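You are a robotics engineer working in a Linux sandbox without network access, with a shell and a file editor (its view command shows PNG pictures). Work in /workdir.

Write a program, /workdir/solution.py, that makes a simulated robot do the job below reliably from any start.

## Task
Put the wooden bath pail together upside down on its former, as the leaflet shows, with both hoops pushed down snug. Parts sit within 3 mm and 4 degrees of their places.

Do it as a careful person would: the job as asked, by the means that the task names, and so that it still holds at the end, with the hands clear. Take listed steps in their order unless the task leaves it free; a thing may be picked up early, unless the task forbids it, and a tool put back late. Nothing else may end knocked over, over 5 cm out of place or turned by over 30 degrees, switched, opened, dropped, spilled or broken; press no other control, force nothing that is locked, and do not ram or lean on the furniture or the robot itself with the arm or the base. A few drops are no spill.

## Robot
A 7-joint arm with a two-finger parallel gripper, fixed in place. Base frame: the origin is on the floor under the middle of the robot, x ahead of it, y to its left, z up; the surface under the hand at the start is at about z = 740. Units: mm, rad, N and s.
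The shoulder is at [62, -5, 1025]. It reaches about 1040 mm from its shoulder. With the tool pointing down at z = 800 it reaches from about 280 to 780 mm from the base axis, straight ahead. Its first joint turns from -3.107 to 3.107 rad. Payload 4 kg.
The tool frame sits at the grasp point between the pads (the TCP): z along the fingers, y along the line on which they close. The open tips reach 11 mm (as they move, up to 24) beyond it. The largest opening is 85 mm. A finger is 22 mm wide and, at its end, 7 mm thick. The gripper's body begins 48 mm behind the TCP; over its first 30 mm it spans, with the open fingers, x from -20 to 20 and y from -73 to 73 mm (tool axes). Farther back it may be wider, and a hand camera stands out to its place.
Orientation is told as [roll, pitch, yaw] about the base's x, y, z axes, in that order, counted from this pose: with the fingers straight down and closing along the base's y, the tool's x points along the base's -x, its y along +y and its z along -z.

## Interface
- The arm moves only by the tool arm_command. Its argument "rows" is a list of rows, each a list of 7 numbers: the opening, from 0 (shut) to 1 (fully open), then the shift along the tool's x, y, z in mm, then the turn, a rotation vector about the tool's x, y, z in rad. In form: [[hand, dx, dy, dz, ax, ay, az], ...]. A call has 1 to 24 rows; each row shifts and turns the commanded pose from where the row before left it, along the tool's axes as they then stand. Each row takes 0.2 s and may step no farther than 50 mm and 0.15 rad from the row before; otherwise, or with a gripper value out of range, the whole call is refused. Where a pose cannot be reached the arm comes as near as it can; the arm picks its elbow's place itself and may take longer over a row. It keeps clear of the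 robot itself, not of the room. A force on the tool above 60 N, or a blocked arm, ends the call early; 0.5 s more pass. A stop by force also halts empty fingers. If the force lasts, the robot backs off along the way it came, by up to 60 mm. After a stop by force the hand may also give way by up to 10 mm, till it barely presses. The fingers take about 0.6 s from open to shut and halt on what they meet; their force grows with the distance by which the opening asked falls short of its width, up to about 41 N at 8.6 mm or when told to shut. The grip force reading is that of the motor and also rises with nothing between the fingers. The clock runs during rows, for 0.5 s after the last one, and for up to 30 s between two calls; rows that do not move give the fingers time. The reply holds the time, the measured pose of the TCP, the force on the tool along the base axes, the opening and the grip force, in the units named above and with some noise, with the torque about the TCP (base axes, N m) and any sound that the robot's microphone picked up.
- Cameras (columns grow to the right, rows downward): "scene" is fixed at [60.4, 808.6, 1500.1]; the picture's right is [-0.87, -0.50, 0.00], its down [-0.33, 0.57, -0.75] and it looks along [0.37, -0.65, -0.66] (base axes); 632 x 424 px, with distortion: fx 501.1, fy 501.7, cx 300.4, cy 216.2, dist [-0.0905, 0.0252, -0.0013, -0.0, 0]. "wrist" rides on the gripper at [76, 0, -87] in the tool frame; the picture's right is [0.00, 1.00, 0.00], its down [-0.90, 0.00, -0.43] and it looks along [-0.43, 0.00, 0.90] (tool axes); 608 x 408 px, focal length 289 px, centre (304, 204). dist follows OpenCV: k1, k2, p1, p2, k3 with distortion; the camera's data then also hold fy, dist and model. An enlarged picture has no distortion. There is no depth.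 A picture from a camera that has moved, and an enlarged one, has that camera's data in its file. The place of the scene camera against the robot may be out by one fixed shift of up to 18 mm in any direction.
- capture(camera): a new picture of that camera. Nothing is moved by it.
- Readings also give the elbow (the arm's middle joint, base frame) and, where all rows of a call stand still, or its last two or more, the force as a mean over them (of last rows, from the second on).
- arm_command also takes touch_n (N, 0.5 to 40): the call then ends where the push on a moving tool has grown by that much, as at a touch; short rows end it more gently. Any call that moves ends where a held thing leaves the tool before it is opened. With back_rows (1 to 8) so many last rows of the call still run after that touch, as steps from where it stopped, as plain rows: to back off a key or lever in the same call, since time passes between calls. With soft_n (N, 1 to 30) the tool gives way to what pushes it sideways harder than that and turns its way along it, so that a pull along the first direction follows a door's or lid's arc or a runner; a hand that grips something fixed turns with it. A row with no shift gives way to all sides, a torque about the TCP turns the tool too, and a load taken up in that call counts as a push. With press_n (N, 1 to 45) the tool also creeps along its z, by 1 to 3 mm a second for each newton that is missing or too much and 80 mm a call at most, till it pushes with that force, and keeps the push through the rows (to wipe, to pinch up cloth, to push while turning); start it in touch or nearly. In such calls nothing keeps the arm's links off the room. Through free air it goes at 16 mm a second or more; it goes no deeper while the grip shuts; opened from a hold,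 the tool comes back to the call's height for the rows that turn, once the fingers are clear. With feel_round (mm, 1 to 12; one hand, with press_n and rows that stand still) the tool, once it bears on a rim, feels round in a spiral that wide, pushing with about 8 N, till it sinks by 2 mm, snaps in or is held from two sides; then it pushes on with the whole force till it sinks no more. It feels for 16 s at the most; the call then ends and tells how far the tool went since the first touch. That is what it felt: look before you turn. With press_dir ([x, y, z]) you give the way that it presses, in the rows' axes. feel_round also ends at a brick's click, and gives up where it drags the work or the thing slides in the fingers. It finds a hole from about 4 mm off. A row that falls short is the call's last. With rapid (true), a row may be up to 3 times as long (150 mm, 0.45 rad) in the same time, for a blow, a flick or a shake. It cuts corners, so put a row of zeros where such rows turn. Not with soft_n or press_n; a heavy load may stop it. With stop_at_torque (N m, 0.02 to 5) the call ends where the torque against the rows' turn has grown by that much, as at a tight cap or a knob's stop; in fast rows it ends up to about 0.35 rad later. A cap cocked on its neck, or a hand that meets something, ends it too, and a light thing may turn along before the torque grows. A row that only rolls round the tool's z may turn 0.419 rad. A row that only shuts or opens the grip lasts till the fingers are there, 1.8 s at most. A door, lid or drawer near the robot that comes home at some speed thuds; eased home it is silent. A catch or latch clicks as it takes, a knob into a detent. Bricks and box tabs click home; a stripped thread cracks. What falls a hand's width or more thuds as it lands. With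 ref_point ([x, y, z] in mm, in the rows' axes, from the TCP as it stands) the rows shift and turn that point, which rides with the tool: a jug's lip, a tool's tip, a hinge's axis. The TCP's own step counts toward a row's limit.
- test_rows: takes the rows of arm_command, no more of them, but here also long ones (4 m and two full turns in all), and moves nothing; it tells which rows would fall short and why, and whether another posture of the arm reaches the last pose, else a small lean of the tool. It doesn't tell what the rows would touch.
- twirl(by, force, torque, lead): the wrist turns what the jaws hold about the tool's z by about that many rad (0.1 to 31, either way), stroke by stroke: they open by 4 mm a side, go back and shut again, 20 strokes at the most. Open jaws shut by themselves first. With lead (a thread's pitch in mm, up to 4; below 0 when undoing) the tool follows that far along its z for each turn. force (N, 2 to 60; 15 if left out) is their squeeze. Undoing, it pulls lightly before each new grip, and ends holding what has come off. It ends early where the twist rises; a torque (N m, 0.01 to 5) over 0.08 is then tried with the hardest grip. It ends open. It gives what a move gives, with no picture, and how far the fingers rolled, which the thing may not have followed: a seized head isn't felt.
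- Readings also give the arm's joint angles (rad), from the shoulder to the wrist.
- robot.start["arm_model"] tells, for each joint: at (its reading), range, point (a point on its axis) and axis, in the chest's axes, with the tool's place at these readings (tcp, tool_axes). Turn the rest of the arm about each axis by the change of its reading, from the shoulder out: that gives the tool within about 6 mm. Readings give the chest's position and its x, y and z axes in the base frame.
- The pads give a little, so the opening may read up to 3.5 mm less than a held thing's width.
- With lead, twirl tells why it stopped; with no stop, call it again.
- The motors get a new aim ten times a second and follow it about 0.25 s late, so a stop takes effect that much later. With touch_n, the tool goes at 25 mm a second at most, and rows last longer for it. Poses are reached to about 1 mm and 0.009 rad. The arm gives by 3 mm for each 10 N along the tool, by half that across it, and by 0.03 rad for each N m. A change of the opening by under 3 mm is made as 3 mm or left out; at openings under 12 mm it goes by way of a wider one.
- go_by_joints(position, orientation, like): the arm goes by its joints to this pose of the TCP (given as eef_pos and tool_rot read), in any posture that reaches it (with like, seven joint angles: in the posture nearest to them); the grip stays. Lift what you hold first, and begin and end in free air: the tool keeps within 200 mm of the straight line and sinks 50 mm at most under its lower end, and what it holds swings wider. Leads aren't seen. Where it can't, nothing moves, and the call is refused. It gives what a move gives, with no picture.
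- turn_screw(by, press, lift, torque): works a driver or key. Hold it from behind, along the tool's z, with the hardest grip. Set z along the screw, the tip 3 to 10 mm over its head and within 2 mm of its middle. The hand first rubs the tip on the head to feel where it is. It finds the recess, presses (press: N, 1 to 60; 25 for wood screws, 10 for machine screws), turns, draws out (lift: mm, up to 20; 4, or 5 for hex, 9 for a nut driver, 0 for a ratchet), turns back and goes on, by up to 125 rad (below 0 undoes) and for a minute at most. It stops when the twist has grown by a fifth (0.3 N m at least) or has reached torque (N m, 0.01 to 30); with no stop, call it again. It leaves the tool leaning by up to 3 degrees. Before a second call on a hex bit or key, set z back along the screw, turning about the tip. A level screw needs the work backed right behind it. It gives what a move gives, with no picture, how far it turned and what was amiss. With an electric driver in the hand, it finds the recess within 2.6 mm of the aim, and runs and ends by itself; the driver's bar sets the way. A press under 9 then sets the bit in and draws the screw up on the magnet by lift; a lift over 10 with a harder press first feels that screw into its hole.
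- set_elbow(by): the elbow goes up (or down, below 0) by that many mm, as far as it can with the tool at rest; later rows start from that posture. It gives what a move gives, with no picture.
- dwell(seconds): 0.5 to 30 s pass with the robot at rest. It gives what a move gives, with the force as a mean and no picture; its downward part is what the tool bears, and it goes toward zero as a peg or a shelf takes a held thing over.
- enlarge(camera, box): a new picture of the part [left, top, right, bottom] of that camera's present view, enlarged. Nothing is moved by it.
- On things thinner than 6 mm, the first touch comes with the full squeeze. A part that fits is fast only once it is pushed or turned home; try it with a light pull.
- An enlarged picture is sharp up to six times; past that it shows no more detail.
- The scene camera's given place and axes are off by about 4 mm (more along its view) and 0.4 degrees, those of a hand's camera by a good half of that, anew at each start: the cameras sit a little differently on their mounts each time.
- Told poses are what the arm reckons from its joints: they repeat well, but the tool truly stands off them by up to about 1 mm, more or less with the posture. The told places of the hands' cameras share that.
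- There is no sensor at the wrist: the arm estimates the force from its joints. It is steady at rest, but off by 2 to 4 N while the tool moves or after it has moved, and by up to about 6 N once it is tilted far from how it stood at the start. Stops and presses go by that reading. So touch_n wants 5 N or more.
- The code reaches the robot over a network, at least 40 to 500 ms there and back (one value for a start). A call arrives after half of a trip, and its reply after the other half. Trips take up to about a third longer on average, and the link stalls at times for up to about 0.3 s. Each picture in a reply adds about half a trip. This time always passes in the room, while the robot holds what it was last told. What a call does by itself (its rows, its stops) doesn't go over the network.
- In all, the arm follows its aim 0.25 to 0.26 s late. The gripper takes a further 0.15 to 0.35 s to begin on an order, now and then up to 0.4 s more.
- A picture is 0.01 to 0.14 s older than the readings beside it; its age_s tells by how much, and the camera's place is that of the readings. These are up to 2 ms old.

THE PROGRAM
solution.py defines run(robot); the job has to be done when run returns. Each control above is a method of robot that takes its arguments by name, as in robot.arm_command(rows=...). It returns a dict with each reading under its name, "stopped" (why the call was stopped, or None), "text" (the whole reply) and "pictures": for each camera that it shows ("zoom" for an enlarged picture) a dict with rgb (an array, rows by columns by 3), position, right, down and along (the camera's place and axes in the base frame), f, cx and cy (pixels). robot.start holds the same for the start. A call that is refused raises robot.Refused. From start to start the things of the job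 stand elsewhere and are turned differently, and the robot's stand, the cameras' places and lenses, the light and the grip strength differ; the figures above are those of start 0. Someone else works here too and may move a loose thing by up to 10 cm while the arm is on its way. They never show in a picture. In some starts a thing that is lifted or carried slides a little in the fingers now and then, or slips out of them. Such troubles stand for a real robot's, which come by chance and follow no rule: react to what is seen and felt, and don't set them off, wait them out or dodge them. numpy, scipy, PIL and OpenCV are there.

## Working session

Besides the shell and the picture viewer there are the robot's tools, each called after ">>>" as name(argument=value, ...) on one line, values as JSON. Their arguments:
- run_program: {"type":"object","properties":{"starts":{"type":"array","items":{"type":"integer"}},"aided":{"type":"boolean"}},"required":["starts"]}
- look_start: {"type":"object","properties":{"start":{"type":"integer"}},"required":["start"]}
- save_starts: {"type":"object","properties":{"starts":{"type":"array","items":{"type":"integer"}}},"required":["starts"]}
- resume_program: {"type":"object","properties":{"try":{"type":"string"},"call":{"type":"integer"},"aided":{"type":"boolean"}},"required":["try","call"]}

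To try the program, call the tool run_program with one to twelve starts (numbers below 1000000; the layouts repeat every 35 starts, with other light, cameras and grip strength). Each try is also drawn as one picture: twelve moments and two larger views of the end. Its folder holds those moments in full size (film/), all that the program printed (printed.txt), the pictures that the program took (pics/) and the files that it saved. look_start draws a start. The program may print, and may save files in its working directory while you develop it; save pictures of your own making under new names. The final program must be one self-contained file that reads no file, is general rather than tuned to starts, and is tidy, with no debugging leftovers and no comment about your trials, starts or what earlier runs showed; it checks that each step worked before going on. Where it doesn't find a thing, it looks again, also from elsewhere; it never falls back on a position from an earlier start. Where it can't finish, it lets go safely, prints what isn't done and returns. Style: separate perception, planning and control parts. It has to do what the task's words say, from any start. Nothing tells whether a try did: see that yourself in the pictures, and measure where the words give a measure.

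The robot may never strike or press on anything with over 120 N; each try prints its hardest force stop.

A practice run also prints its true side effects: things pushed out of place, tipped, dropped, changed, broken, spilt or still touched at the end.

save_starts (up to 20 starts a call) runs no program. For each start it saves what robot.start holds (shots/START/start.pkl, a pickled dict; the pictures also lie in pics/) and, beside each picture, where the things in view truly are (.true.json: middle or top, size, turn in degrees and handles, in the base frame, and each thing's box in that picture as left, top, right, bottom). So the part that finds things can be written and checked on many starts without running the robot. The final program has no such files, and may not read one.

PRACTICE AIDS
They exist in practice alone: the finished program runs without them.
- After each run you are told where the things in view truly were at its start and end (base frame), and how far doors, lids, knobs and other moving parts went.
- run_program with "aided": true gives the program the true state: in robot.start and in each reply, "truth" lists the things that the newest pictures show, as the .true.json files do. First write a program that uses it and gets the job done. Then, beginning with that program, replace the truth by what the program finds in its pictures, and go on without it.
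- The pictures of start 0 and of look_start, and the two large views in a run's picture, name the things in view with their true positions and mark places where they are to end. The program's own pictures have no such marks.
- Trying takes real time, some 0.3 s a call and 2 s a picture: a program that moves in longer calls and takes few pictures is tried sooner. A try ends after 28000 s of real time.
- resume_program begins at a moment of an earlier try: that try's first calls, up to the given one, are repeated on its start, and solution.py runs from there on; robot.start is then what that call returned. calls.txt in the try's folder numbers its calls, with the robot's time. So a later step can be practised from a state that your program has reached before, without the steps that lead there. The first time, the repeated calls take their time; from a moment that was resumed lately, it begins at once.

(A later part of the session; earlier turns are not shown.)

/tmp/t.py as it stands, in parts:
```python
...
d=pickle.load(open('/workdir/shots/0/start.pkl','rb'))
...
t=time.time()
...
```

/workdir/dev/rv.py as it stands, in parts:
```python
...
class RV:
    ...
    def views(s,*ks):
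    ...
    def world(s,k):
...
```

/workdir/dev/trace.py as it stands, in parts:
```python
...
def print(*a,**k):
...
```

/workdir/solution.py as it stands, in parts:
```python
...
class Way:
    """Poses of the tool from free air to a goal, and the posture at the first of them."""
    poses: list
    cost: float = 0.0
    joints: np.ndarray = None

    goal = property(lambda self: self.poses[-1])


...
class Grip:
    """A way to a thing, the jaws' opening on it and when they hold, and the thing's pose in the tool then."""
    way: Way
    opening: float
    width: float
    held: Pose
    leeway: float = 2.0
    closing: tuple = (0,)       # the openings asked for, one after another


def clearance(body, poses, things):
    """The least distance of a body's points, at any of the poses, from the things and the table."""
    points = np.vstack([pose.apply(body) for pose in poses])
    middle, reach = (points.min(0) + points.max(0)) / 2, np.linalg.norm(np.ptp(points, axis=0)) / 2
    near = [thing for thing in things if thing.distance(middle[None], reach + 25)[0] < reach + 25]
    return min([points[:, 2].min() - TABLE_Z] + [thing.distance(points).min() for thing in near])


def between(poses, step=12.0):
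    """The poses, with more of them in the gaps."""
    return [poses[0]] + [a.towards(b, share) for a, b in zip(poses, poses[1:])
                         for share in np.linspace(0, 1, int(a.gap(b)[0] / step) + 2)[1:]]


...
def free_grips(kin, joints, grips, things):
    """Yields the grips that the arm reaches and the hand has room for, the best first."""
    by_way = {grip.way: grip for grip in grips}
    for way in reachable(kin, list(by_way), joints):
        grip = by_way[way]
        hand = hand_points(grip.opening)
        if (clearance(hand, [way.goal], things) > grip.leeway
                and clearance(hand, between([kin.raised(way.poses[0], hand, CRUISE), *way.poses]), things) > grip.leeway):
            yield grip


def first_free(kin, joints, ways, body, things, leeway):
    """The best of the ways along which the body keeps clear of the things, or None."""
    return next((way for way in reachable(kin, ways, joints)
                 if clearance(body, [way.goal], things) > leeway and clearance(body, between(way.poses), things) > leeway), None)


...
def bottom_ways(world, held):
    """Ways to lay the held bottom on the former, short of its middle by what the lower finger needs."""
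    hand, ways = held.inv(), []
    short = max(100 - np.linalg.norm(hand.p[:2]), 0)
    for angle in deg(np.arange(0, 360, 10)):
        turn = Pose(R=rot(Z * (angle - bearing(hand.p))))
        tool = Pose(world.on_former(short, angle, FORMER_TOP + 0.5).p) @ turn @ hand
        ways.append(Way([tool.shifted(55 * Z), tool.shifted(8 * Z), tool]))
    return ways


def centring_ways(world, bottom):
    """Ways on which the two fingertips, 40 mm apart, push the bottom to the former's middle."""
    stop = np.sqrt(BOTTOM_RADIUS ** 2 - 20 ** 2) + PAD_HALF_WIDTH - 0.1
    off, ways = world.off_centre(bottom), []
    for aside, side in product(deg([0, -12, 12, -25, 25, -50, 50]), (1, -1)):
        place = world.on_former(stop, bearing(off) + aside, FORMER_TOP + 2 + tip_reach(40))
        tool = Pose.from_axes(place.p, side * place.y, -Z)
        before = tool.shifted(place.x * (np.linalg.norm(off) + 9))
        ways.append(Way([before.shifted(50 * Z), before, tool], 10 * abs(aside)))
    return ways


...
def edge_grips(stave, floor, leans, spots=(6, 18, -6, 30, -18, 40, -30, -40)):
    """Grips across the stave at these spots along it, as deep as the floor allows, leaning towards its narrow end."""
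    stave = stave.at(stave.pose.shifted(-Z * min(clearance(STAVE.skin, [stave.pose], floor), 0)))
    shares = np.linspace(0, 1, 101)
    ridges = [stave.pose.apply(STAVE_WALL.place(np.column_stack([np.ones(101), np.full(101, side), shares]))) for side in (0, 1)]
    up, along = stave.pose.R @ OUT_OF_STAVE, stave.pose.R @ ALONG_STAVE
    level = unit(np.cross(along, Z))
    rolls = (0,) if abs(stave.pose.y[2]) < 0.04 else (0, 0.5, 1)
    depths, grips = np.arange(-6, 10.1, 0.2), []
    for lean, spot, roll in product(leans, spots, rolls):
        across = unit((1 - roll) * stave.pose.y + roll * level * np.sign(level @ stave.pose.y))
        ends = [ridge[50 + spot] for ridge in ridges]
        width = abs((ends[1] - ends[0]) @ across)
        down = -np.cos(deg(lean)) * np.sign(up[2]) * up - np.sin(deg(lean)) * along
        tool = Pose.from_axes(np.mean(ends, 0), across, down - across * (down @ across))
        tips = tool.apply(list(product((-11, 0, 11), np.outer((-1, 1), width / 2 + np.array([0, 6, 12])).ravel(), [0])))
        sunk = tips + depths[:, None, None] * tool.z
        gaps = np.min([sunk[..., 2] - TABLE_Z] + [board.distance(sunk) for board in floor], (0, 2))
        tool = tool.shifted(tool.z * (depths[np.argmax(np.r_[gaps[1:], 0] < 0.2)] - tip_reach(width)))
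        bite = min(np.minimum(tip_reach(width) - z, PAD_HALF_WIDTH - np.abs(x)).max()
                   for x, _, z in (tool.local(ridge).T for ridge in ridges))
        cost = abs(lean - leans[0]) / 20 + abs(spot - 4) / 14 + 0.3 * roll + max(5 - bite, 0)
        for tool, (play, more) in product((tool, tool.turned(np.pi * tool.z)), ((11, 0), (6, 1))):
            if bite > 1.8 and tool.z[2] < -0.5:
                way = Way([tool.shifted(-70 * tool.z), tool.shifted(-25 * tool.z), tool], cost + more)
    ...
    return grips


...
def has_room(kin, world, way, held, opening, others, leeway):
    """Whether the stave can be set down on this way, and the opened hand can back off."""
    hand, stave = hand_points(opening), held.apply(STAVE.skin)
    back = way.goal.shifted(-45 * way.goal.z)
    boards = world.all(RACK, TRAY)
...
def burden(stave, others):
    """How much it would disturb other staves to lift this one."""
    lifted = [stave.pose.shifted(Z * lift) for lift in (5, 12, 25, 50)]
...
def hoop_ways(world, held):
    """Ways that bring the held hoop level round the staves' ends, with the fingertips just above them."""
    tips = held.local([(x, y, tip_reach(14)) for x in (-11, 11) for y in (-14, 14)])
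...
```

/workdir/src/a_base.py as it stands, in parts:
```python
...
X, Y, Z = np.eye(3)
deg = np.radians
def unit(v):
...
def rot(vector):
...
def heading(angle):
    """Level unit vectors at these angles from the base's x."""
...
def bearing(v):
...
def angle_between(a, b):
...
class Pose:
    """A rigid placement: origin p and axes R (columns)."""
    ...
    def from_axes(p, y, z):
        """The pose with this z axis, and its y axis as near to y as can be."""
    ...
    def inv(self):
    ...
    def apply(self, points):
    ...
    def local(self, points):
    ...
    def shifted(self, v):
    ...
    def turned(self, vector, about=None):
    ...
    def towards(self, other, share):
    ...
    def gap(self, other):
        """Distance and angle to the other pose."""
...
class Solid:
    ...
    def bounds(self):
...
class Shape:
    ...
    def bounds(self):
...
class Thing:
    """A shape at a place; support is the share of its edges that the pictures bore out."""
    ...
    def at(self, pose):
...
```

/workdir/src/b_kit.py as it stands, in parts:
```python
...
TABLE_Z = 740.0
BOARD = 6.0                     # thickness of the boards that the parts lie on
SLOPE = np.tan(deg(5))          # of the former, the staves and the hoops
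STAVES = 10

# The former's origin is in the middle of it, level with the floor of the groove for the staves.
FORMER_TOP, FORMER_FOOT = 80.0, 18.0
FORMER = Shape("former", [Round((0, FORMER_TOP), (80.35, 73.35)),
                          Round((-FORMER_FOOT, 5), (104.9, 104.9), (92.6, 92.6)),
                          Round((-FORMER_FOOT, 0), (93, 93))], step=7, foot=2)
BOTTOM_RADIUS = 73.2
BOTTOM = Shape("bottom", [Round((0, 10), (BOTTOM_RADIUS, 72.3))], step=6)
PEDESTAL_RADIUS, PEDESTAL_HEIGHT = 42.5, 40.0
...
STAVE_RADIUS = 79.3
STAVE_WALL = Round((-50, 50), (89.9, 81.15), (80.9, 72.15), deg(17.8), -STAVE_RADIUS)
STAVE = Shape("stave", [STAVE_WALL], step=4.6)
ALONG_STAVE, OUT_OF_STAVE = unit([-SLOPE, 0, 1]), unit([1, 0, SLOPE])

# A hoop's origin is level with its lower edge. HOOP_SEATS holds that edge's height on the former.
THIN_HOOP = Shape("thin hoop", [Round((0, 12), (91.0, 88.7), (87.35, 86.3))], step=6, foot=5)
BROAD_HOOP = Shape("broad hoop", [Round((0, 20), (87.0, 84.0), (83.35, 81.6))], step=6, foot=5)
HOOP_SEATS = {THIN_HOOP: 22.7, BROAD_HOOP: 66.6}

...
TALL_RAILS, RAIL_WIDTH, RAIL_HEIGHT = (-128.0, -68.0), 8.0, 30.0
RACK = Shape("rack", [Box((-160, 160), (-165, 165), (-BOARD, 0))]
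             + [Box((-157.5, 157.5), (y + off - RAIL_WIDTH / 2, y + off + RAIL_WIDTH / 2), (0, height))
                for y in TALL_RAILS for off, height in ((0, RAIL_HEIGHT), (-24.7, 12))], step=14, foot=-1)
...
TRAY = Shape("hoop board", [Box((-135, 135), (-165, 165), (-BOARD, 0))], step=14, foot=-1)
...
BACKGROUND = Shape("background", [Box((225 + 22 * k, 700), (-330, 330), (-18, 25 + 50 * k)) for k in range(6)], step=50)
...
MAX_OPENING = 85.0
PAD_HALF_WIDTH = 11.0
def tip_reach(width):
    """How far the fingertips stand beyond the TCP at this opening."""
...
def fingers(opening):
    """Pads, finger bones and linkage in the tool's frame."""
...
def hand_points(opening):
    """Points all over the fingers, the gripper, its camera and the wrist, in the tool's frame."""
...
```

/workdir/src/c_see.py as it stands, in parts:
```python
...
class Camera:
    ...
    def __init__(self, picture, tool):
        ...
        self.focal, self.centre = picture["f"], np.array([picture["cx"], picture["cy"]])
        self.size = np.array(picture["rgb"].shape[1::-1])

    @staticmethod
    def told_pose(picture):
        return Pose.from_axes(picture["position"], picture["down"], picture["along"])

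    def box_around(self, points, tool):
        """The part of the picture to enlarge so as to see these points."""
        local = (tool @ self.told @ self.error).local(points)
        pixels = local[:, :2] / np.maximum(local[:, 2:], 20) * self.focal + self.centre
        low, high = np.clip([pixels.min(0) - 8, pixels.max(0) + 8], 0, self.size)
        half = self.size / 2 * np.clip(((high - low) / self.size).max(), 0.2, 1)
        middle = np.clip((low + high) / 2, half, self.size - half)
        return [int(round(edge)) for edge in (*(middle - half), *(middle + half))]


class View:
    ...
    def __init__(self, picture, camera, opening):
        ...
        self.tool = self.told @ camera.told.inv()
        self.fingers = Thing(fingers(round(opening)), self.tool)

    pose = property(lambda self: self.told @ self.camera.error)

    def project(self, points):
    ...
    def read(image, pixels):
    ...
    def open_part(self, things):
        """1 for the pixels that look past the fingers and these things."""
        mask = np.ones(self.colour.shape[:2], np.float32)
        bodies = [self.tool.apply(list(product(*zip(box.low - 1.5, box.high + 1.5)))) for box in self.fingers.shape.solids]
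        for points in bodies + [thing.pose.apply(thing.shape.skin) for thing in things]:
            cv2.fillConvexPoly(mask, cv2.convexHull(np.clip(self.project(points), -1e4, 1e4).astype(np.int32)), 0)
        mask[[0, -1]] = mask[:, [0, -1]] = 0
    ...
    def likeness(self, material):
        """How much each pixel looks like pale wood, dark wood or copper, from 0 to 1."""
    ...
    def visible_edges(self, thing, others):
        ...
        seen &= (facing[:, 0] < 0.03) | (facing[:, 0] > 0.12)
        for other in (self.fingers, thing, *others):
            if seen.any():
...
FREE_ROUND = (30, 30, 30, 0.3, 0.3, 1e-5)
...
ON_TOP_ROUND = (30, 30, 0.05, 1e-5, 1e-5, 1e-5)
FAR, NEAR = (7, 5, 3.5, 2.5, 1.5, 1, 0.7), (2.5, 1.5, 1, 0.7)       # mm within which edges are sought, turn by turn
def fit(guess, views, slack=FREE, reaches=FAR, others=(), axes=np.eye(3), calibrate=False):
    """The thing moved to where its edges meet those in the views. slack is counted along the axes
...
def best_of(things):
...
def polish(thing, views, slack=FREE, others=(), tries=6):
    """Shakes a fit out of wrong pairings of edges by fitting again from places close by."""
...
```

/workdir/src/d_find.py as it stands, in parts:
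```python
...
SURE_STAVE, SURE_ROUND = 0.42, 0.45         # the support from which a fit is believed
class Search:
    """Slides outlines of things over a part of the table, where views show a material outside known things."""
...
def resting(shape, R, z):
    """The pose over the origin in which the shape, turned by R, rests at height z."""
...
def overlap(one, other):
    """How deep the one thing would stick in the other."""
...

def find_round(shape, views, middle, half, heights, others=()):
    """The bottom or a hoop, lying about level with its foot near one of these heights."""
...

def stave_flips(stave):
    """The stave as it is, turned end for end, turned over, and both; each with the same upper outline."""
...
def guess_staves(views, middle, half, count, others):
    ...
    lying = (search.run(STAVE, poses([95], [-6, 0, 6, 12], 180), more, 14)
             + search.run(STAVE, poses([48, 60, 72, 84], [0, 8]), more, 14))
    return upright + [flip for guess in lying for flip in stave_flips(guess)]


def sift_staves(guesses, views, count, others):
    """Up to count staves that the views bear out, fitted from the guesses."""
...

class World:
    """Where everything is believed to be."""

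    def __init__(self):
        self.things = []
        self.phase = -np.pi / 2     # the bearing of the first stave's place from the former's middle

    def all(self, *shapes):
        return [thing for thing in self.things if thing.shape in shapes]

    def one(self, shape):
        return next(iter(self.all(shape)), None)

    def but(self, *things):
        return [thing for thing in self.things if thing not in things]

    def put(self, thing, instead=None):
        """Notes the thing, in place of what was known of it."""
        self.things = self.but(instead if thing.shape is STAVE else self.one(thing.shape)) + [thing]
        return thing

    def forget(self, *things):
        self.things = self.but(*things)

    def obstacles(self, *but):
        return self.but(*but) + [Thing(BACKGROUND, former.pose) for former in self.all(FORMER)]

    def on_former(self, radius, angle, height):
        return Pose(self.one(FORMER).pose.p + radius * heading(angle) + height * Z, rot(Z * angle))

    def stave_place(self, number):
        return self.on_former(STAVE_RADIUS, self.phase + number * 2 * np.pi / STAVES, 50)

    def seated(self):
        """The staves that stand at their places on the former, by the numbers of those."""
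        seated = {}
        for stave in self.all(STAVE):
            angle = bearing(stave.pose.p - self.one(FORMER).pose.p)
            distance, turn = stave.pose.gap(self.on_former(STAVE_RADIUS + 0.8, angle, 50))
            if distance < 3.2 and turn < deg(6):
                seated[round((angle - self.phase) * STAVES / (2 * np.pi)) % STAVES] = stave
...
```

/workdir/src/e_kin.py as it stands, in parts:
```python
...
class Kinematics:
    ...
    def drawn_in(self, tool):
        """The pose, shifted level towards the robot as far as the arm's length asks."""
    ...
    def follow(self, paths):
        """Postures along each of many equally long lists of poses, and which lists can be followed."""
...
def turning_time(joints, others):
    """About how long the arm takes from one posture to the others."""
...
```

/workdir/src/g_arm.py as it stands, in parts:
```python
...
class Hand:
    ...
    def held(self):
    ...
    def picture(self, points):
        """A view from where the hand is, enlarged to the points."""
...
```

View /workdir/v/a.png

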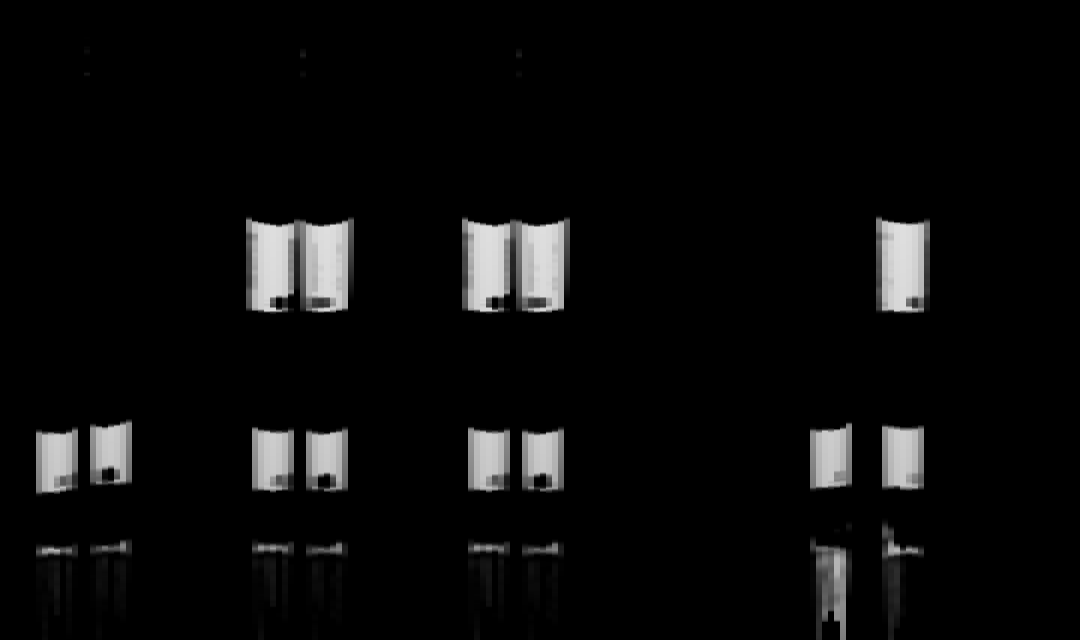

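```bash
cd /workdir && cat > dev/t9.py <<'EOF'
import sys
exec(open('/workdir/dev/rv.py').read().split("if __name__")[0])
def find_on_pail(shape, views, former):
    """A hoop round the staves, from the line where copper gives way to wood in views from the side."""
    around, z = heading(deg(np.arange(0, 360, 10))), np.arange(-10, 130, 0.25)
    grid = former.pose.p + around[:, None] * (PAIL_RADIUS - SLOPE * z)[:, None] + z[:, None] * Z
    copper, weight = np.zeros((2, *grid.shape[:2]))
    for view in views:
        facing = np.clip(np.sum(unit(view.pose.p - grid) * around[:, None], -1) - 0.25, 0, 1)
        facing *= view.read(view.open_part(()), view.project(grid))
        copper += facing * view.read(view.likeness("copper"), view.project(grid))
        weight += facing
    edge = -gaussian_filter1d(copper, 6, 1, order=1) * 6 * np.sqrt(2 * np.pi)
    height = shape.bounds[1][2]
    tops = HOOP_SEATS[shape] + height + np.arange(-12, 25, 0.25)
    tilts = np.array(list(product(np.arange(-0.15, 0.151, 0.005), repeat=2)))
    lines = tops[:, None, None] - PAIL_RADIUS * tilts @ around[:, :2].T
    scores = edge[np.arange(len(around)), np.searchsorted(z, lines)].sum(2)
    top, tilt = np.unravel_index(scores.argmax(), scores.shape)
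    pose = Pose.from_axes(former.pose.p + (tops[top] - height) * Z, Y, (*tilts[tilt], 1))
    return Thing(shape, pose, scores.max() / (weight[:, np.searchsorted(z, tops[top])].sum() + 0.5))
PAIL_RADIUS=89.3
for run,ks,shape in (('019_start14',(6,7,8),THIN_HOOP),('019_start14',(17,18,19),THIN_HOOP),('019_start14',(17,18,19),BROAD_HOOP),('020_start14',(6,7),THIN_HOOP),('020_start14',(15,16),BROAD_HOOP),('020_start14',(7,16),THIN_HOOP),('020_start14',(7,),BROAD_HOOP)):
    r=RV(run); V=r.views(*ks); w=r.world(ks[-1]); t0=time.time()
    h=find_on_pail(shape,V,w.one(FORMER))
    c=lambda t:(t.pose.apply(Z*shape.bounds[1][2]/2)[2].round(1),np.degrees(angle_between(t.pose.z,Z)).round(1),round(t.support,2))
    print(run,shape.name,*c(h),[(x['name'][:5],x['centre'][2],x['tilt']) for x in r.d[ks[-1]]['truth'] if 'copper' in x['name'] and x['centre'][2]>765],round(time.time()-t0,2))
EOF
python3 dev/t9.py
```

```text
019_start14 thin hoop 780.9 0.8 0.8 [('thin ', 782.0, 1)] 0.73
019_start14 thin hoop 780.4 0.3 0.8 [('thin ', 781.0, 0), ('broad', 830.0, 0)] 0.41Traceback (most recent call last):
  File "/workdir/dev/t9.py", line 25, in <module>
    h=find_on_pail(shape,V,w.one(FORMER))
  File "/workdir/dev/t9.py", line 18, in find_on_pail
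    scores = edge[np.arange(len(around)), np.searchsorted(z, lines)].sum(2)
             ~~~~^^^^^^^^^^^^^^^^^^^^^^^^^^^^^^^^^^^^^^^^^^^^^^^^^^^
IndexError: index 560 is out of bounds for axis 1 with size 560
```

```bash
cd /workdir && sed -i 's/np.arange(-10, 130, 0.25)/np.arange(-10, 140, 0.25)/' dev/t9.py && python3 dev/t9.py
```

```text
019_start14 thin hoop 780.9 0.8 0.8 [('thin ', 782.0, 1)] 0.74
019_start14 thin hoop 780.4 0.3 0.8 [('thin ', 781.0, 0), ('broad', 830.0, 0)] 0.41
019_start14 broad hoop 829.6 0.4 0.87 [('thin ', 781.0, 0), ('broad', 830.0, 0)] 0.41
020_start14 thin hoop 780.9 1.0 0.7 [('thin ', 781.0, 1)] 0.4
020_start14 broad hoop 828.1 1.0 0.81 [('thin ', 781.0, 1), ('broad', 829.0, 1)] 0.41
020_start14 thin hoop 780.7 0.6 0.8 [('thin ', 781.0, 1), ('broad', 829.0, 1)] 0.51
020_start14 broad hoop 822.4 12.0 0.0 [('thin ', 781.0, 1)] 0.39
```

```bash
cd /workdir && cp -r src src_v1 && grep -h holding runs/017_start1[24]/trace.txt | awk '{print $3}' | tr '\n' ' '; echo; grep -h -A12 "review_staves" runs/017_start12/trace.txt | grep put | cut -c1-110 | tail -14
python3 - <<'EOF'
import re
def sub(path, old, new, count=1):
    s=open(path).read(); assert old in s, (path, old); open(path,'w').write(s.replace(old,new,count))
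# kit
sub('src/b_kit.py','HOOP_SEATS = {THIN_HOOP: 22.7, BROAD_HOOP: 66.6}','HOOP_SEATS = {THIN_HOOP: 19.5, BROAD_HOOP: 63.5}\nPAIL_RADIUS = 88.9              # at the foot of the staves, when a hoop has drawn them together')
sub('src/b_kit.py',"HOOP_SEATS holds that edge's height on the former.","HOOP_SEATS holds that edge's height on the former when snug.")
# views
sub('src/c_see.py',"""        self.fingers = Thing(fingers(round(opening)), self.tool)
""","""        self.fingers = Thing(fingers(round(opening)), self.tool)
        self.load = []          # what the fingers held, where it hides other things
""")
sub('src/c_see.py','look past the fingers and these things','look past the fingers, their load and these things')
sub('src/c_see.py','for thing in things]:\n            cv2.fill','for thing in (*self.load, *things)]:\n            cv2.fill')
sub('src/c_see.py','for other in (self.fingers, thing, *others):','for other in (self.fingers, thing, *self.load, *others):')
# finding
s=open('src/d_find.py').read()
a=s.index('def find_round('); b=s.index('def stave_flips(')
s=s[:a]+'''def fit_round(guess, views, others):
    """The bottom or a hoop, fitted from a rough guess. A hoop counts only if the other one fits worse."""
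    thing = fit(fit(guess, views, ON_TOP_ROUND, FAR, others), views, FREE_ROUND, FAR[2:], others)
    if guess.shape not in HOOP_SEATS:
        return polish(thing, views, FREE_ROUND, others, 2)
    thing = polish(thing, views, FREE_ROUND, others, 10)
    rival = next(shape for shape in HOOP_SEATS if shape is not guess.shape)
    around = [other for other in others if other.shape is not rival]
    if fit(Thing(rival, thing.pose), views, (30, 30, 1, 0.02, 0.02, 1e-5), FAR, around).support > thing.support + 0.05:
        thing.support = 0.0
    return thing


def find_round(shape, views, middle, half, heights, others):
    """The bottom or a hoop, lying level with its foot near one of these heights, or else leaning on something."""
    hoop = shape in HOOP_SEATS
    search = Search(views, "copper" if hoop else "pale", middle, half, 2 if hoop else 3)
    level = [Pose(Z * z) for z in heights]
    leaning = [resting(shape, rot(axis * deg(tilt)), TABLE_Z + BOARD / 2)
               for tilt in (8, 18, 30, 42, 55) for axis in heading(deg(np.arange(0, 360, 20)))]
    found = Thing(shape, Pose())
    for poses in (level, leaning):
        for guess in search.run(shape, poses, 4, 8, *((1.2, 9) if hoop else (5, 5))):
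            found = best_of([found, fit_round(guess, views, others)])
        if found.support > SURE_ROUND:
            break
    return found


def find_on_pail(shape, views, former):
    """A hoop round the staves, from the line where copper gives way to wood in views from the side."""
    around, z = heading(deg(np.arange(0, 360, 10))), np.arange(-10, 140, 0.25)
    wall = former.pose.p + around[:, None] * (PAIL_RADIUS - SLOPE * z)[:, None] + z[:, None] * Z
    copper, weight = np.zeros((2, *wall.shape[:2]))
    for view in views:
        facing = np.clip(np.sum(unit(view.pose.p - wall) * around[:, None], -1) - 0.25, 0, 1)
        facing *= view.read(view.open_part(()), view.project(wall))
        copper += facing * view.read(view.likeness("copper"), view.project(wall))
        weight += facing
    edge = -15 * gaussian_filter1d(copper, 6, 1, order=1)
    height = shape.bounds[1][2]
    tops = HOOP_SEATS[shape] + height + np.arange(-12, 25, 0.25)
    tilts = np.array(list(product(np.arange(-0.15, 0.151, 0.005), repeat=2)))
    lines = tops[:, None, None] - PAIL_RADIUS * tilts @ around[:, :2].T
    scores = edge[np.arange(len(around)), np.searchsorted(z, lines)].sum(2)
    top, tilt = np.unravel_index(scores.argmax(), scores.shape)
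    pose = Pose.from_axes(former.pose.p + (tops[top] - height) * Z, Y, (*tilts[tilt], 1))
    return Thing(shape, pose, scores.max() / (weight[:, np.searchsorted(z, tops[top])].sum() + 0.5))


'''+s[b:]
s=s.replace('''             + search.run(STAVE, poses([48, 60, 72, 84], [0, 8]), more, 14))
''','''             + search.run(STAVE, poses([48, 60, 72, 84], [0, 8]), more, 14))
    for bottom in (thing for thing in others if thing.shape is BOTTOM):
        if np.all(np.abs(bottom.pose.p[:2] - middle) < half + BOTTOM_RADIUS):
            lying += guess_staves_on(bottom, views)
''') if False else s
a=s.index('class World:')
s=s[:a]+'''class World:
    """Where everything is believed to be."""

    def __init__(self):
        self.things = []
        self.phase = -np.pi / 2     # the bearing of the first stave's place from the former's middle

    def all(self, *shapes):
        return [thing for thing in self.things if thing.shape in shapes]

    def one(self, shape):
        return next(iter(self.all(shape)), None)

    def but(self, *things):
        return [thing for thing in self.things if thing not in things]

    def put(self, thing, instead=None):
        """Notes the thing, in place of what was known of it."""
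        self.things = self.but(instead if thing.shape is STAVE else self.one(thing.shape)) + [thing]
        return thing

    def forget(self, *things):
        self.things = self.but(*things)

    def obstacles(self, *but):
        return self.but(*but) + [Thing(BACKGROUND, former.pose) for former in self.all(FORMER)]

    def off_centre(self, thing):
        return (thing.pose.p - self.one(FORMER).pose.p) * [1, 1, 0]

    def radius(self, thing):
        return np.linalg.norm(self.off_centre(thing))

    def height(self, thing):
        return thing.pose.p[2] - self.one(FORMER).pose.p[2]

    def on_former(self, radius, angle, height):
        return Pose(self.one(FORMER).pose.p + radius * heading(angle) + height * Z, rot(Z * angle))

    def shift_former(self, shift):
        """Notes that the former, with all that is on it, stands elsewhere."""
        for thing in [thing for thing in self.things if self.radius(thing) < 90]:
            thing.pose = thing.pose.shifted(shift)

    def in_groove(self):
        """The staves that stand properly in the groove, with their bearings counted in places from the first."""
        places = {}
        for stave in self.all(STAVE):
            angle = bearing(self.off_centre(stave))
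            distance, turn = stave.pose.gap(self.on_former(STAVE_RADIUS + 0.4, angle, 50))
            if distance < 3 and turn < deg(6):
                places[stave] = (angle - self.phase) / PITCH
        return places

    def align(self):
        """Turns the places to where the staves in the groove stand."""
        places = np.array(list(self.in_groove().values()))
        self.phase += np.angle(np.exp(2j * np.pi * places).sum()) / STAVES

    def seated(self):
        """The staves that stand at their places, by the numbers of those."""
        return {round(place) % STAVES: stave for stave, place in self.in_groove().items() if abs(place - round(place)) < 0.1}

    def loose(self):
        seated = self.seated().values()
        return [stave for stave in self.all(STAVE) if stave not in seated]

    def next_place(self):
        """The place of the next stave; in a gap it lies midway between the neighbours."""
        seated = self.seated()
        number = min(set(range(STAVES)) - set(seated))
        beside = [seated.get((number + side) % STAVES) for side in (-1, 1)]
        angle = bearing(sum(unit(self.off_centre(stave)) for stave in beside)) if all(beside) else self.phase + number * PITCH
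        return self.on_former(STAVE_RADIUS, angle, 50)
'''
open('src/d_find.py','w').write(s)
sub('src/b_kit.py','STAVES = 10\n','STAVES = 10\nPITCH = 2 * np.pi / STAVES\n')
EOF
```

```text
10.1 9.1 9.1 9.1 9.1 9.1 9.1 9.1 9.1 9.6 9.6 4.1 4.1 9.9 9.3 9.3 9.3 9.3 9.3 9.3 9.3 9.3 9.3 9.3 2.5 4.0 
```

```bash
cd /workdir && cat > src/f_plan.py <<'EOF'


# =============================================================================================
# Planning: the grips and ways that there are for each part
# =============================================================================================

CRUISE = TABLE_Z + 145          # nothing that travels hangs lower than this


@dataclass(eq=False)
class Way:
    """Poses of the tool from free air to a goal, and the posture at the first of them."""
    poses: list
    cost: float = 0.0
    joints: np.ndarray = None

    goal = property(lambda self: self.poses[-1])


@dataclass(eq=False)
class Grip:
    """A way to a thing, the jaws' opening on it and when they hold, and the thing's pose in the tool then."""
    way: Way
    opening: float
    width: float
    held: Pose
    leeway: float = 2.0
    closing: tuple = (0,)       # the openings asked for, one after another
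    sink: float = 0.0           # how far the fingertips are pressed on the board


def clearance(body, poses, things):
    """The least distance of a body's points, at any of the poses, from the things and the table."""
    points = np.vstack([pose.apply(body) for pose in poses])
    middle, reach = (points.min(0) + points.max(0)) / 2, np.linalg.norm(np.ptp(points, axis=0)) / 2
    near = [thing for thing in things if thing.distance(middle[None], reach + 25)[0] < reach + 25]
    return min([points[:, 2].min() - TABLE_Z] + [thing.distance(points).min() for thing in near])


def between(poses, step=12.0):
    """The poses, with more of them in the gaps."""
    return [poses[0]] + [a.towards(b, share) for a, b in zip(poses, poses[1:])
                         for share in np.linspace(0, 1, int(a.gap(b)[0] / step) + 2)[1:]]


# The bottom is taken by its rim where that overhangs, and slid to the former's middle afterwards.

def bottom_grips(bottom):
    middle, grips = bottom.pose.apply(5 * Z), []
    for way_in, side in product(heading(deg(np.arange(0, 360, 10))), (1, -1)):
        level = Pose.from_axes(middle - 77 * way_in, side * Z, way_in)
        tool = level.turned(np.cross(Z, way_in) * deg(9), bottom.pose.p + PEDESTAL_RADIUS * way_in)
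        before = tool.shifted(-40 * way_in)
        way = Way([before.shifted(95 * Z), before, tool])
        grips.append(Grip(way, 52, 10, level.inv() @ bottom.pose, 5, (38, 24, 14, 0)))
    return grips


def bottom_ways(world, held):
    """Ways to lay the held bottom on the former, short of its middle by what the lower finger needs."""
    hand, ways = held.inv(), []
    short = max(100 - np.linalg.norm(hand.p[:2]), 0)
    for angle in deg(np.arange(0, 360, 10)):
        turn = Pose(R=rot(Z * (angle - bearing(hand.p))))
        tool = Pose(world.on_former(short, angle, FORMER_TOP + 0.5).p) @ turn @ hand
        ways.append(Way([tool.shifted(55 * Z), tool.shifted(12 * Z), tool]))
    return ways


def centring_ways(world, bottom):
    """Ways on which the two fingertips, 40 mm apart, push the bottom to the former's middle."""
    stop = np.sqrt(BOTTOM_RADIUS ** 2 - 20 ** 2) + PAD_HALF_WIDTH - 0.1
    ways = []
    for aside, side in product(deg([0, -12, 12, -25, 25, -50, 50]), (1, -1)):
        place = world.on_former(stop, bearing(world.off_centre(bottom)) + aside, FORMER_TOP + 2 + tip_reach(40))
        tool = Pose.from_axes(place.p, side * place.y, -Z)
        before = tool.shifted(place.x * (world.radius(bottom) + 9))
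        ways.append(Way([before.shifted(50 * Z), before, tool], 10 * abs(aside)))
    return ways


# A stave goes on the former held by its faces at the narrow end. One that lies is first
# taken by its edges and stood against a rail of the rack.

def face_grips(stave):
    grips = []
    holds = [(0, 0, 10), (0, 0, 6.5), (0, 12, 10), (0, -12, 10), (18, -3, 7), (-18, 3, 7), (18, 8, 7), (-18, -8, 7),
             (35, 10, 4.5), (-35, -10, 4.5)]
    for (swing, across, depth), side in product(holds, (1, -1)):
        bend = rot(Z * across / 77)
        tip = bend @ [76.25 + SLOPE * depth, 0, 50 - depth] - STAVE_RADIUS * X
        down = bend @ rot(OUT_OF_STAVE * deg(-swing)) @ -ALONG_STAVE
        hold = Pose.from_axes(tip - down * tip_reach(10), side * bend @ OUT_OF_STAVE, down)
        tool = stave.pose @ hold
        for opening, cost in ((30, 0), (20, 1.5)):
            way = Way([tool.shifted(-62 * tool.z), tool.shifted(-22 * tool.z), tool],
                      cost + abs(swing) / 12 + abs(across) / 6 + (10 - depth) / 2)
            grips.append(Grip(way, opening, 9.3, hold.inv()))
    return grips


def edge_grips(stave, floor, leans, spots=(6, 18, -6, 30, -18, 40, -30, -40)):
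    """Grips across the stave at these spots along it, as deep as the floor allows, leaning towards its narrow end."""
    stave = stave.at(stave.pose.shifted(-Z * min(clearance(STAVE.skin, [stave.pose], floor), 0)))
    shares = np.linspace(0, 1, 101)
    ridges = [stave.pose.apply(STAVE_WALL.place(np.column_stack([np.ones(101), np.full(101, side), shares])))
              for side in (0, 1)]
    up, along = stave.pose.R @ OUT_OF_STAVE, stave.pose.R @ ALONG_STAVE
    level = unit(np.cross(along, Z))
    rolls = (0,) if abs(stave.pose.y[2]) < 0.04 else (0, 0.5, 1)
    depths, grips = np.arange(-6, 10.1, 0.2), []
    for lean, spot, roll in product(leans, spots, rolls):
        across = unit((1 - roll) * stave.pose.y + roll * level * np.sign(level @ stave.pose.y))
        ends = [ridge[50 + spot] for ridge in ridges]
        width = abs((ends[1] - ends[0]) @ across)
        down = -np.cos(deg(lean)) * np.sign(up[2]) * up - np.sin(deg(lean)) * along
        tool = Pose.from_axes(np.mean(ends, 0), across, down - across * (down @ across))
        tips = tool.apply(list(product((-11, 0, 11), np.outer((-1, 1), width / 2 + np.array([0, 6, 12])).ravel(), [0])))
        sunk = tips + depths[:, None, None] * tool.z
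        gaps = np.min([sunk[..., 2] - TABLE_Z] + [board.distance(sunk) for board in floor], (0, 2))
        tool = tool.shifted(tool.z * (depths[np.argmax(np.r_[gaps[1:], 0] < 0.2)] - tip_reach(width)))
        bite = min(np.minimum(tip_reach(width) - z, PAD_HALF_WIDTH - np.abs(x)).max()
                   for x, _, z in (tool.local(ridge).T for ridge in ridges))
        cost = abs(lean - leans[0]) / 20 + abs(spot - 4) / 14 + 0.3 * roll + max(5 - bite, 0)
        for tool, (play, more) in product((tool, tool.turned(np.pi * tool.z)), ((11, 0), (6, 1))):
            if bite > 1.8 and tool.z[2] < -0.5:
                way = Way([tool.shifted(-70 * tool.z), tool.shifted(-25 * tool.z), tool], cost + more)
                grips.append(Grip(way, round(width + play), width, tool.inv() @ stave.pose, 0.9, (width - 4.5,), 0.8))
    return grips


def seating_way(world, held, tuck):
    """Down outside the next place, in between the neighbours, and into the groove with the foot tucked in a little."""
    place = world.next_place()
    place = place.turned(place.y * tuck / 100, place.apply(50 * Z))
    poses = [place.shifted(out * place.x + up * Z) @ held.inv() for out, up in ((9, 128), (9, 30), (8, 9), (0.5, 8), (0.6, 0))]
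    lift = max(1.2 - clearance(hand_points(15), poses[-1:], world.all(BOTTOM)), 0.8)
    return Way(poses[:-1] + [poses[-1].shifted(lift * Z)], lift)


def standing_ways(rack, held):
    """Ways that stand the held stave on the rack with its hollow side against a tall rail."""
    ways = []
    for rail, side, x in product(TALL_RAILS, (1, -1), np.arange(-126, 127, 21)):
        place = rack.pose @ Pose((x, rail + side * 9.7, 50.8), rot(Z * side * np.pi / 2))
        place = place.turned(place.y * deg(2), place.apply(-20 * Z))
        steps = [(5, 90), (5, 40), (3, 15), (0, 14), (0, 0)]
        ways.append(Way([place.shifted(out * place.x + up * Z) @ held.inv() for out, up in steps], abs(x) / 100))
    return ways


def lowering_way(tool, cost=0.0):
    return Way([tool.shifted(70 * Z), tool.shifted(20 * Z), tool], cost)


def burden(stave, others):
    """How much it would disturb other staves to lift this one."""
    lifted = [stave.pose.shifted(Z * lift) for lift in (5, 12, 25, 50)]
    covered = [other for other in others if clearance(STAVE.skin, lifted, [other]) < -1]
    leaning = [other for other in others if other.shape is STAVE and overlap(stave, other) > -0.99
               and deg(6) < angle_between(other.pose.z, Z) and other.pose.z[2] < stave.pose.z[2] and stave.pose.z[2] > 0.5]
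    return 30 * len(covered) + 15 * len(leaning)


def dragging_ways(world, stave, kin):
    """Ways down on the stave's face and along, that drag it to where there is more room and the arm reaches it."""
    others, boards = world.obstacles(stave), world.all(RACK, TRAY)
    loose = [thing for thing in others if thing.shape is not TRAY]
    face = stave.pose.apply((6.2 if (stave.pose.R @ OUT_OF_STAVE)[2] > 0 else -2, 0, 0))
    sides = stave.pose.apply(list(product([0], (-34, 34), (-10, 20)))) * [1, 1, 0] + (TABLE_Z + 24) * Z
    out, ways = unit((face - kin.shoulder) * [1, 1, 0]), []
    for slide in [length * way for length in (35, 60) for way in heading(deg(np.arange(0, 360, 30)))]:
        if clearance(STAVE.core, between([stave.pose, stave.pose.shifted(slide)]), others) < 0.5:
            continue
        room = min(thing.distance(sides + slide, 14).min() for thing in loose)
        edge = min(board.distance((face + slide)[None] * [1, 1, 0] + TABLE_Z * Z, 90)[0] for board in boards)
        far = np.linalg.norm((face + slide - kin.shoulder)[:2]) - 0.92 * (kin.upper_arm + kin.forearm)
        cost = burden(stave, others) + np.linalg.norm(slide) / 60 - room / 4 + edge / 15 + max(far, 0) / 12
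        for lean, side in product((0, 12, 24), (1, -1)):
            tool = Pose.from_axes(face, side * np.cross(Z, out), np.tan(deg(lean)) * out - Z)
            tool = tool.shifted(tool.x * np.sign(tool.x @ out) * PAD_HALF_WIDTH * (lean > 0) - tool.z * tip_reach(12))
            ways.append(Way([tool.shifted(60 * Z), tool.shifted(8 * Z), tool, tool.shifted(slide)], cost + lean / 24))
    return ways


# A hoop is taken by its wall, let go round the staves' ends and pushed down with a corner of the shut fingers.

def hoop_grips(hoop):
    wall, grips = hoop.shape.solids[0], []
    for angle, slant, swing, side in product(deg(np.arange(0, 360, 15)), (5, 0, -5), (0, 10, -10, 20, -20), (1, -1)):
        out = heading(angle)
        tip = out * (wall.outer[0] + wall.inner[0]) / 2 + Z * (2.5 + 11 * abs(np.sin(deg(swing))))
        down = rot(out * deg(swing)) @ (out * SLOPE - Z)
        hold = Pose.from_axes(tip - down * tip_reach(3), side * out, down)
        tool = hoop.pose @ hold.turned(np.cross(Z, out) * deg(5 - slant), tip + 5 * Z)
        for opening, cost in ((22, 0), (14, 1.5)):
            way = Way([tool.shifted(-85 * tool.z), tool.shifted(-26 * tool.z), tool],
                      cost + (5 - slant) / 4 + abs(swing) / 8)
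            grips.append(Grip(way, opening, 3.5, hold.inv(), 1.2))
    return grips


def hoop_ways(world, held):
    """Ways that bring the held hoop level round the staves' ends, with the fingertips just above them."""
    tips = held.local([(x, y, tip_reach(14)) for x in (-11, 11) for y in (-14, 14)])
    tools = [world.on_former(0, angle, 100 + 1.3 - tips[:, 2].min()) @ held.inv() for angle in deg(np.arange(0, 360, 10))]
    return [Way([tool.shifted(45 * Z), tool.shifted(12 * Z), tool]) for tool in tools]


def pushing_ways(world, hoop, angle, height):
    """Ways along the staves that push the hoop's upper edge down to this height, at about this bearing."""
    ways = []
    for aside, lean, side in product(deg([0, -15, 15, -30, 30, -45, 45]), (13, 18), (1, -1)):
        corner = world.on_former(PAIL_RADIUS + 1.2 - SLOPE * height, angle + aside, height)
        out, up = corner.x, corner.R @ ALONG_STAVE
        rise = max(hoop.pose.apply(hoop.shape.bounds[1][2] * Z + PAIL_RADIUS * hoop.pose.R.T @ out)[2] - corner.p[2], 0)
        tool = Pose.from_axes(corner.p, side * corner.y, -Z - out * np.tan(deg(lean)))
        tool = tool.shifted(tool.x * np.sign(tool.x @ out) * PAD_HALF_WIDTH - tool.z * tip_reach(0))
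        steps = [(130 - height, 8), (rise + 14, 5), (rise + 5, 0), (0, 0)]
        ways.append(Way([tool.shifted(along * up + off * out) for along, off in steps], 4 * abs(aside) + (lean - 13) / 5))
    return ways


# =============================================================================================
# Planning: choosing among them
# =============================================================================================

class Planner:
    """Chooses ways that the arm can follow from its posture() and that keep clear of the things."""

    def __init__(self, kin, world, posture):
        self.kin, self.world, self.posture = kin, world, posture
        self.mishaps = []       # the goals of ways that went wrong; their like is tried last

    def mishaps_at(self, point, within):
        return [pose for pose in self.mishaps if np.linalg.norm(pose.p - point) < within]

    def reachable(self, ways):
        """Those of the ways that the arm can follow, also from well above, the cheapest first."""
        if not ways:
            return []
        kin = self.kin
        for way in ways:
            way.poses[0] = kin.drawn_in(way.poses[0])
        track, good = kin.follow([[kin.raised(way.poses[0], -70 * Z[None], CRUISE + 110), *way.poses] for way in ways])
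        for way, postures in zip(ways, track):
            way.joints = postures[1]
            strain = np.maximum(np.abs(postures[:, 4]).max() - 1.3, 0) + 3 * np.maximum(0.5 - postures[:, 3].min(), 0)
            repeats = sum(way.goal.gap(pose)[1] < deg(7) for pose in self.mishaps_at(way.goal.p, 20))
            way.cost += 0.1 * turning_time(self.posture(), way.joints) + strain + 2 * repeats
        return sorted([way for way, ok in zip(ways, good) if ok], key=lambda way: way.cost)

    def first_free(self, ways, body, things, leeway):
        """The best of the ways along which the body keeps clear of the things, or None."""
        return next((way for way in self.reachable(ways) if clearance(body, [way.goal], things) > leeway
                     and clearance(body, between(way.poses), things) > leeway), None)

    def free_grips(self, grips, things):
        """Yields the grips that the arm reaches and the hand has room for, the best first."""
        by_way = {grip.way: grip for grip in grips}
        for way in self.reachable(list(by_way)):
            grip = by_way[way]
            hand = hand_points(grip.opening)
            if clearance(hand, [way.goal], things) > grip.leeway:
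                if clearance(hand, between([self.kin.raised(way.poses[0], hand, CRUISE), *way.poses]), things) > grip.leeway:
                    yield grip

    def looks(self, tools, camera, body, count, steep):
        """Ways to some of the tool poses, whose sights are well spread and about steep off the vertical."""
        if not tools:
            return []
        track, good = self.kin.follow([[tool] for tool in tools])
        sights, upright = np.array([tool.R @ camera.sight for tool in tools]), np.array([-tool.z[2] for tool in tools])
        joints, chosen, spread = self.posture(), [], np.full(len(tools), 1.5 * steep)
        while len(chosen) < count and good.any():
            merit = (12 * spread - 8 * np.maximum(angle_between(sights, -Z) - steep, 0) + 4 * upright
                     - 0.6 * turning_time(joints, track[:, 0]))
            best = np.argmax(np.where(good, merit, -np.inf))
            good[best] = False
            if clearance(body, [tools[best]], self.world.obstacles()) > 12 and not self.mishaps_at(tools[best].p, 20):
                joints, spread = track[best, 0], np.minimum(spread, angle_between(sights, sights[best]))
                chosen.append(Way([tools[best]], joints=joints))
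        return chosen

    def seating(self, held, opening, others):
        """The way that puts the held stave at its place, or None. After a mishap the foot is tucked in otherwise."""
        world = self.world
        way = seating_way(world, held, (1.2, 2.4, 0)[len(self.mishaps_at(world.next_place().apply(60 * Z), 25)) % 3])
        seated = world.seated().values()
        strays = [thing for thing in others if thing.shape not in (FORMER, BOTTOM) and thing not in seated]
        if opening > MAX_OPENING / 2 or way.cost > 6 or clearance(held.apply(STAVE.skin), between(way.poses), strays) < 0:
            return None
        return self.first_free([way], hand_points(15), others, 0.5)

    def standing(self, held, opening, others):
        """The way that stands the held stave in the rack, or None."""
        ways = self.reachable(standing_ways(self.world.one(RACK), held))
        return next((way for way in ways if self.has_room(way, held, opening, others, 5)), None)

    def laying(self, held, opening, others):
        """The way that lays the held stave on a board, turned so that it can be stood up from there, or None."""
        lying = resting(STAVE, rot(Y * deg(95 if held.x[2] > 0 else -85)), TABLE_Z + BOARD + 0.3)
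        hold, hand = held.inv(), hand_points(round(opening - 10))
        lying = lying.shifted(Z * max(TABLE_Z + BOARD + 0.5 - (lying @ hold).apply(hand)[:, 2].min(), 0))
        if lying.p[2] > TABLE_Z + 30:
            return None
        again = edge_grips(Thing(STAVE, lying.shifted(-BOARD * Z)), [], (24,), (6,))[0].way
        loose = [thing for thing in others if thing.shape not in (RACK, TRAY)]
        spots = [board.pose.apply((x, y, 10)) for board in self.world.all(RACK, TRAY)
                 for x in np.arange(-90, 91, 30) for y in np.arange(-105, 106, 30)]
        ways = self.reachable([lowering_way(Pose(spot * [1, 1, 0], rot(Z * yaw)) @ lying @ hold,
                                            np.linalg.norm(spot - self.world.one(RACK).pose.p) / 100)
                               for spot in spots if min(thing.distance(spot[None], 60)[0] for thing in loose) > 42
                               for yaw in deg(np.arange(0, 360, 30))])
        before = {Way([way.goal @ held @ lying.inv() @ pose.shifted(BOARD * Z) for pose in again.poses], way.cost): way
                  for way in ways}
        return next((before[later] for later in self.reachable(list(before))
                     if self.has_room(before[later], held, opening, others, 0.4)
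                     and clearance(hand_points(MAX_OPENING), [later.goal.shifted(4 * Z)], others) > 3), None)

    def has_room(self, way, held, opening, others, leeway):
        """Whether the stave can be set down on this way, and the opened hand can back off."""
        hand, stave, raised = hand_points(opening), held.apply(STAVE.skin), self.kin.raised
        back = way.goal.shifted(-45 * way.goal.z)
        boards = self.world.all(RACK, TRAY)
        return (clearance(stave, [way.goal], boards) > -0.5
                and clearance(stave, between([way.goal, way.poses[0], raised(way.poses[0], stave, CRUISE)]),
                              [thing for thing in others if thing not in boards]) > 5
                and clearance(hand, [way.goal], others) > leeway
                and clearance(hand, between([way.poses[0], way.goal, back, raised(back, hand, CRUISE)], 25), others) > leeway)

    def setting_down(self, held, opening):
        """The way that brings the held stave nearest to its place, or None."""
        ways = (plan(held, opening, self.world.obstacles()) for plan in (self.seating, self.standing, self.laying))
        return next(filter(None, ways), None)

    def next_stave(self):
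        """Which stave to move next, and the grip for it or else the way to drag it; or None."""
        world = self.world
        floor = world.all(RACK, TRAY, BOTTOM)
        means = [(0, face_grips, self.seating),
                 (8, lambda stave: edge_grips(stave, floor, (24, 36, 17, 50, 66, 0)), self.standing),
                 (10, face_grips, self.standing),
                 (12, lambda stave: edge_grips(stave, floor, (0, -10, -20, 24, -32, -45)), self.laying)]
        troubles = {stave: len(self.mishaps_at(stave.pose.p, 75)) for stave in world.loose()}
        ranks = {stave: burden(stave, world.but(stave)) + world.radius(stave) / 300 - stave.pose.z[2] + count
                 for stave, count in troubles.items()}
        options = sorted(product(ranks, means), key=lambda option: ranks[option[0]] + option[1][0])
        for stave, (_, grips, plan) in options:
            others = world.obstacles(stave)
            for grip in islice(self.free_grips(grips(stave), others), 24):
                if plan(grip.held, grip.opening, others):
                    return stave, grip
        drags = {way: stave for stave in ranks for way in dragging_ways(world, stave, self.kin)}
        return next(((drags[way], way) for way in self.reachable(list(drags))
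                     if clearance(hand_points(12), between(way.poses), world.obstacles(drags[way])) > 2), None)
EOF
python3 - <<'EOF'
def sub(path, old, new, count=1):
    s=open(path).read(); assert old in s, (path, old); open(path,'w').write(s.replace(old,new,count))
sub('/workdir/src/c_see.py','''        self.size = np.array(picture["rgb"].shape[1::-1])

    @staticmethod
    def told_pose(picture):
        return Pose.from_axes(picture["position"], picture["down"], picture["along"])
''','''        self.size = np.array(picture["rgb"].shape[1::-1])

    @staticmethod
    def told_pose(picture):
        return Pose.from_axes(picture["position"], picture["down"], picture["along"])

    @property
    def sight(self):
        """The line, in the tool's axes, to the middle of what the fingers leave free of the picture."""
        return self.told.R @ unit([0, -0.12, 1])

    def aimed(self, R, target, distance):
        """The tool pose with these axes that has the target on that line."""
        return Pose(target - R @ (self.told.p + distance * self.sight), R)
''')
EOF
```

```text
(no output)
```

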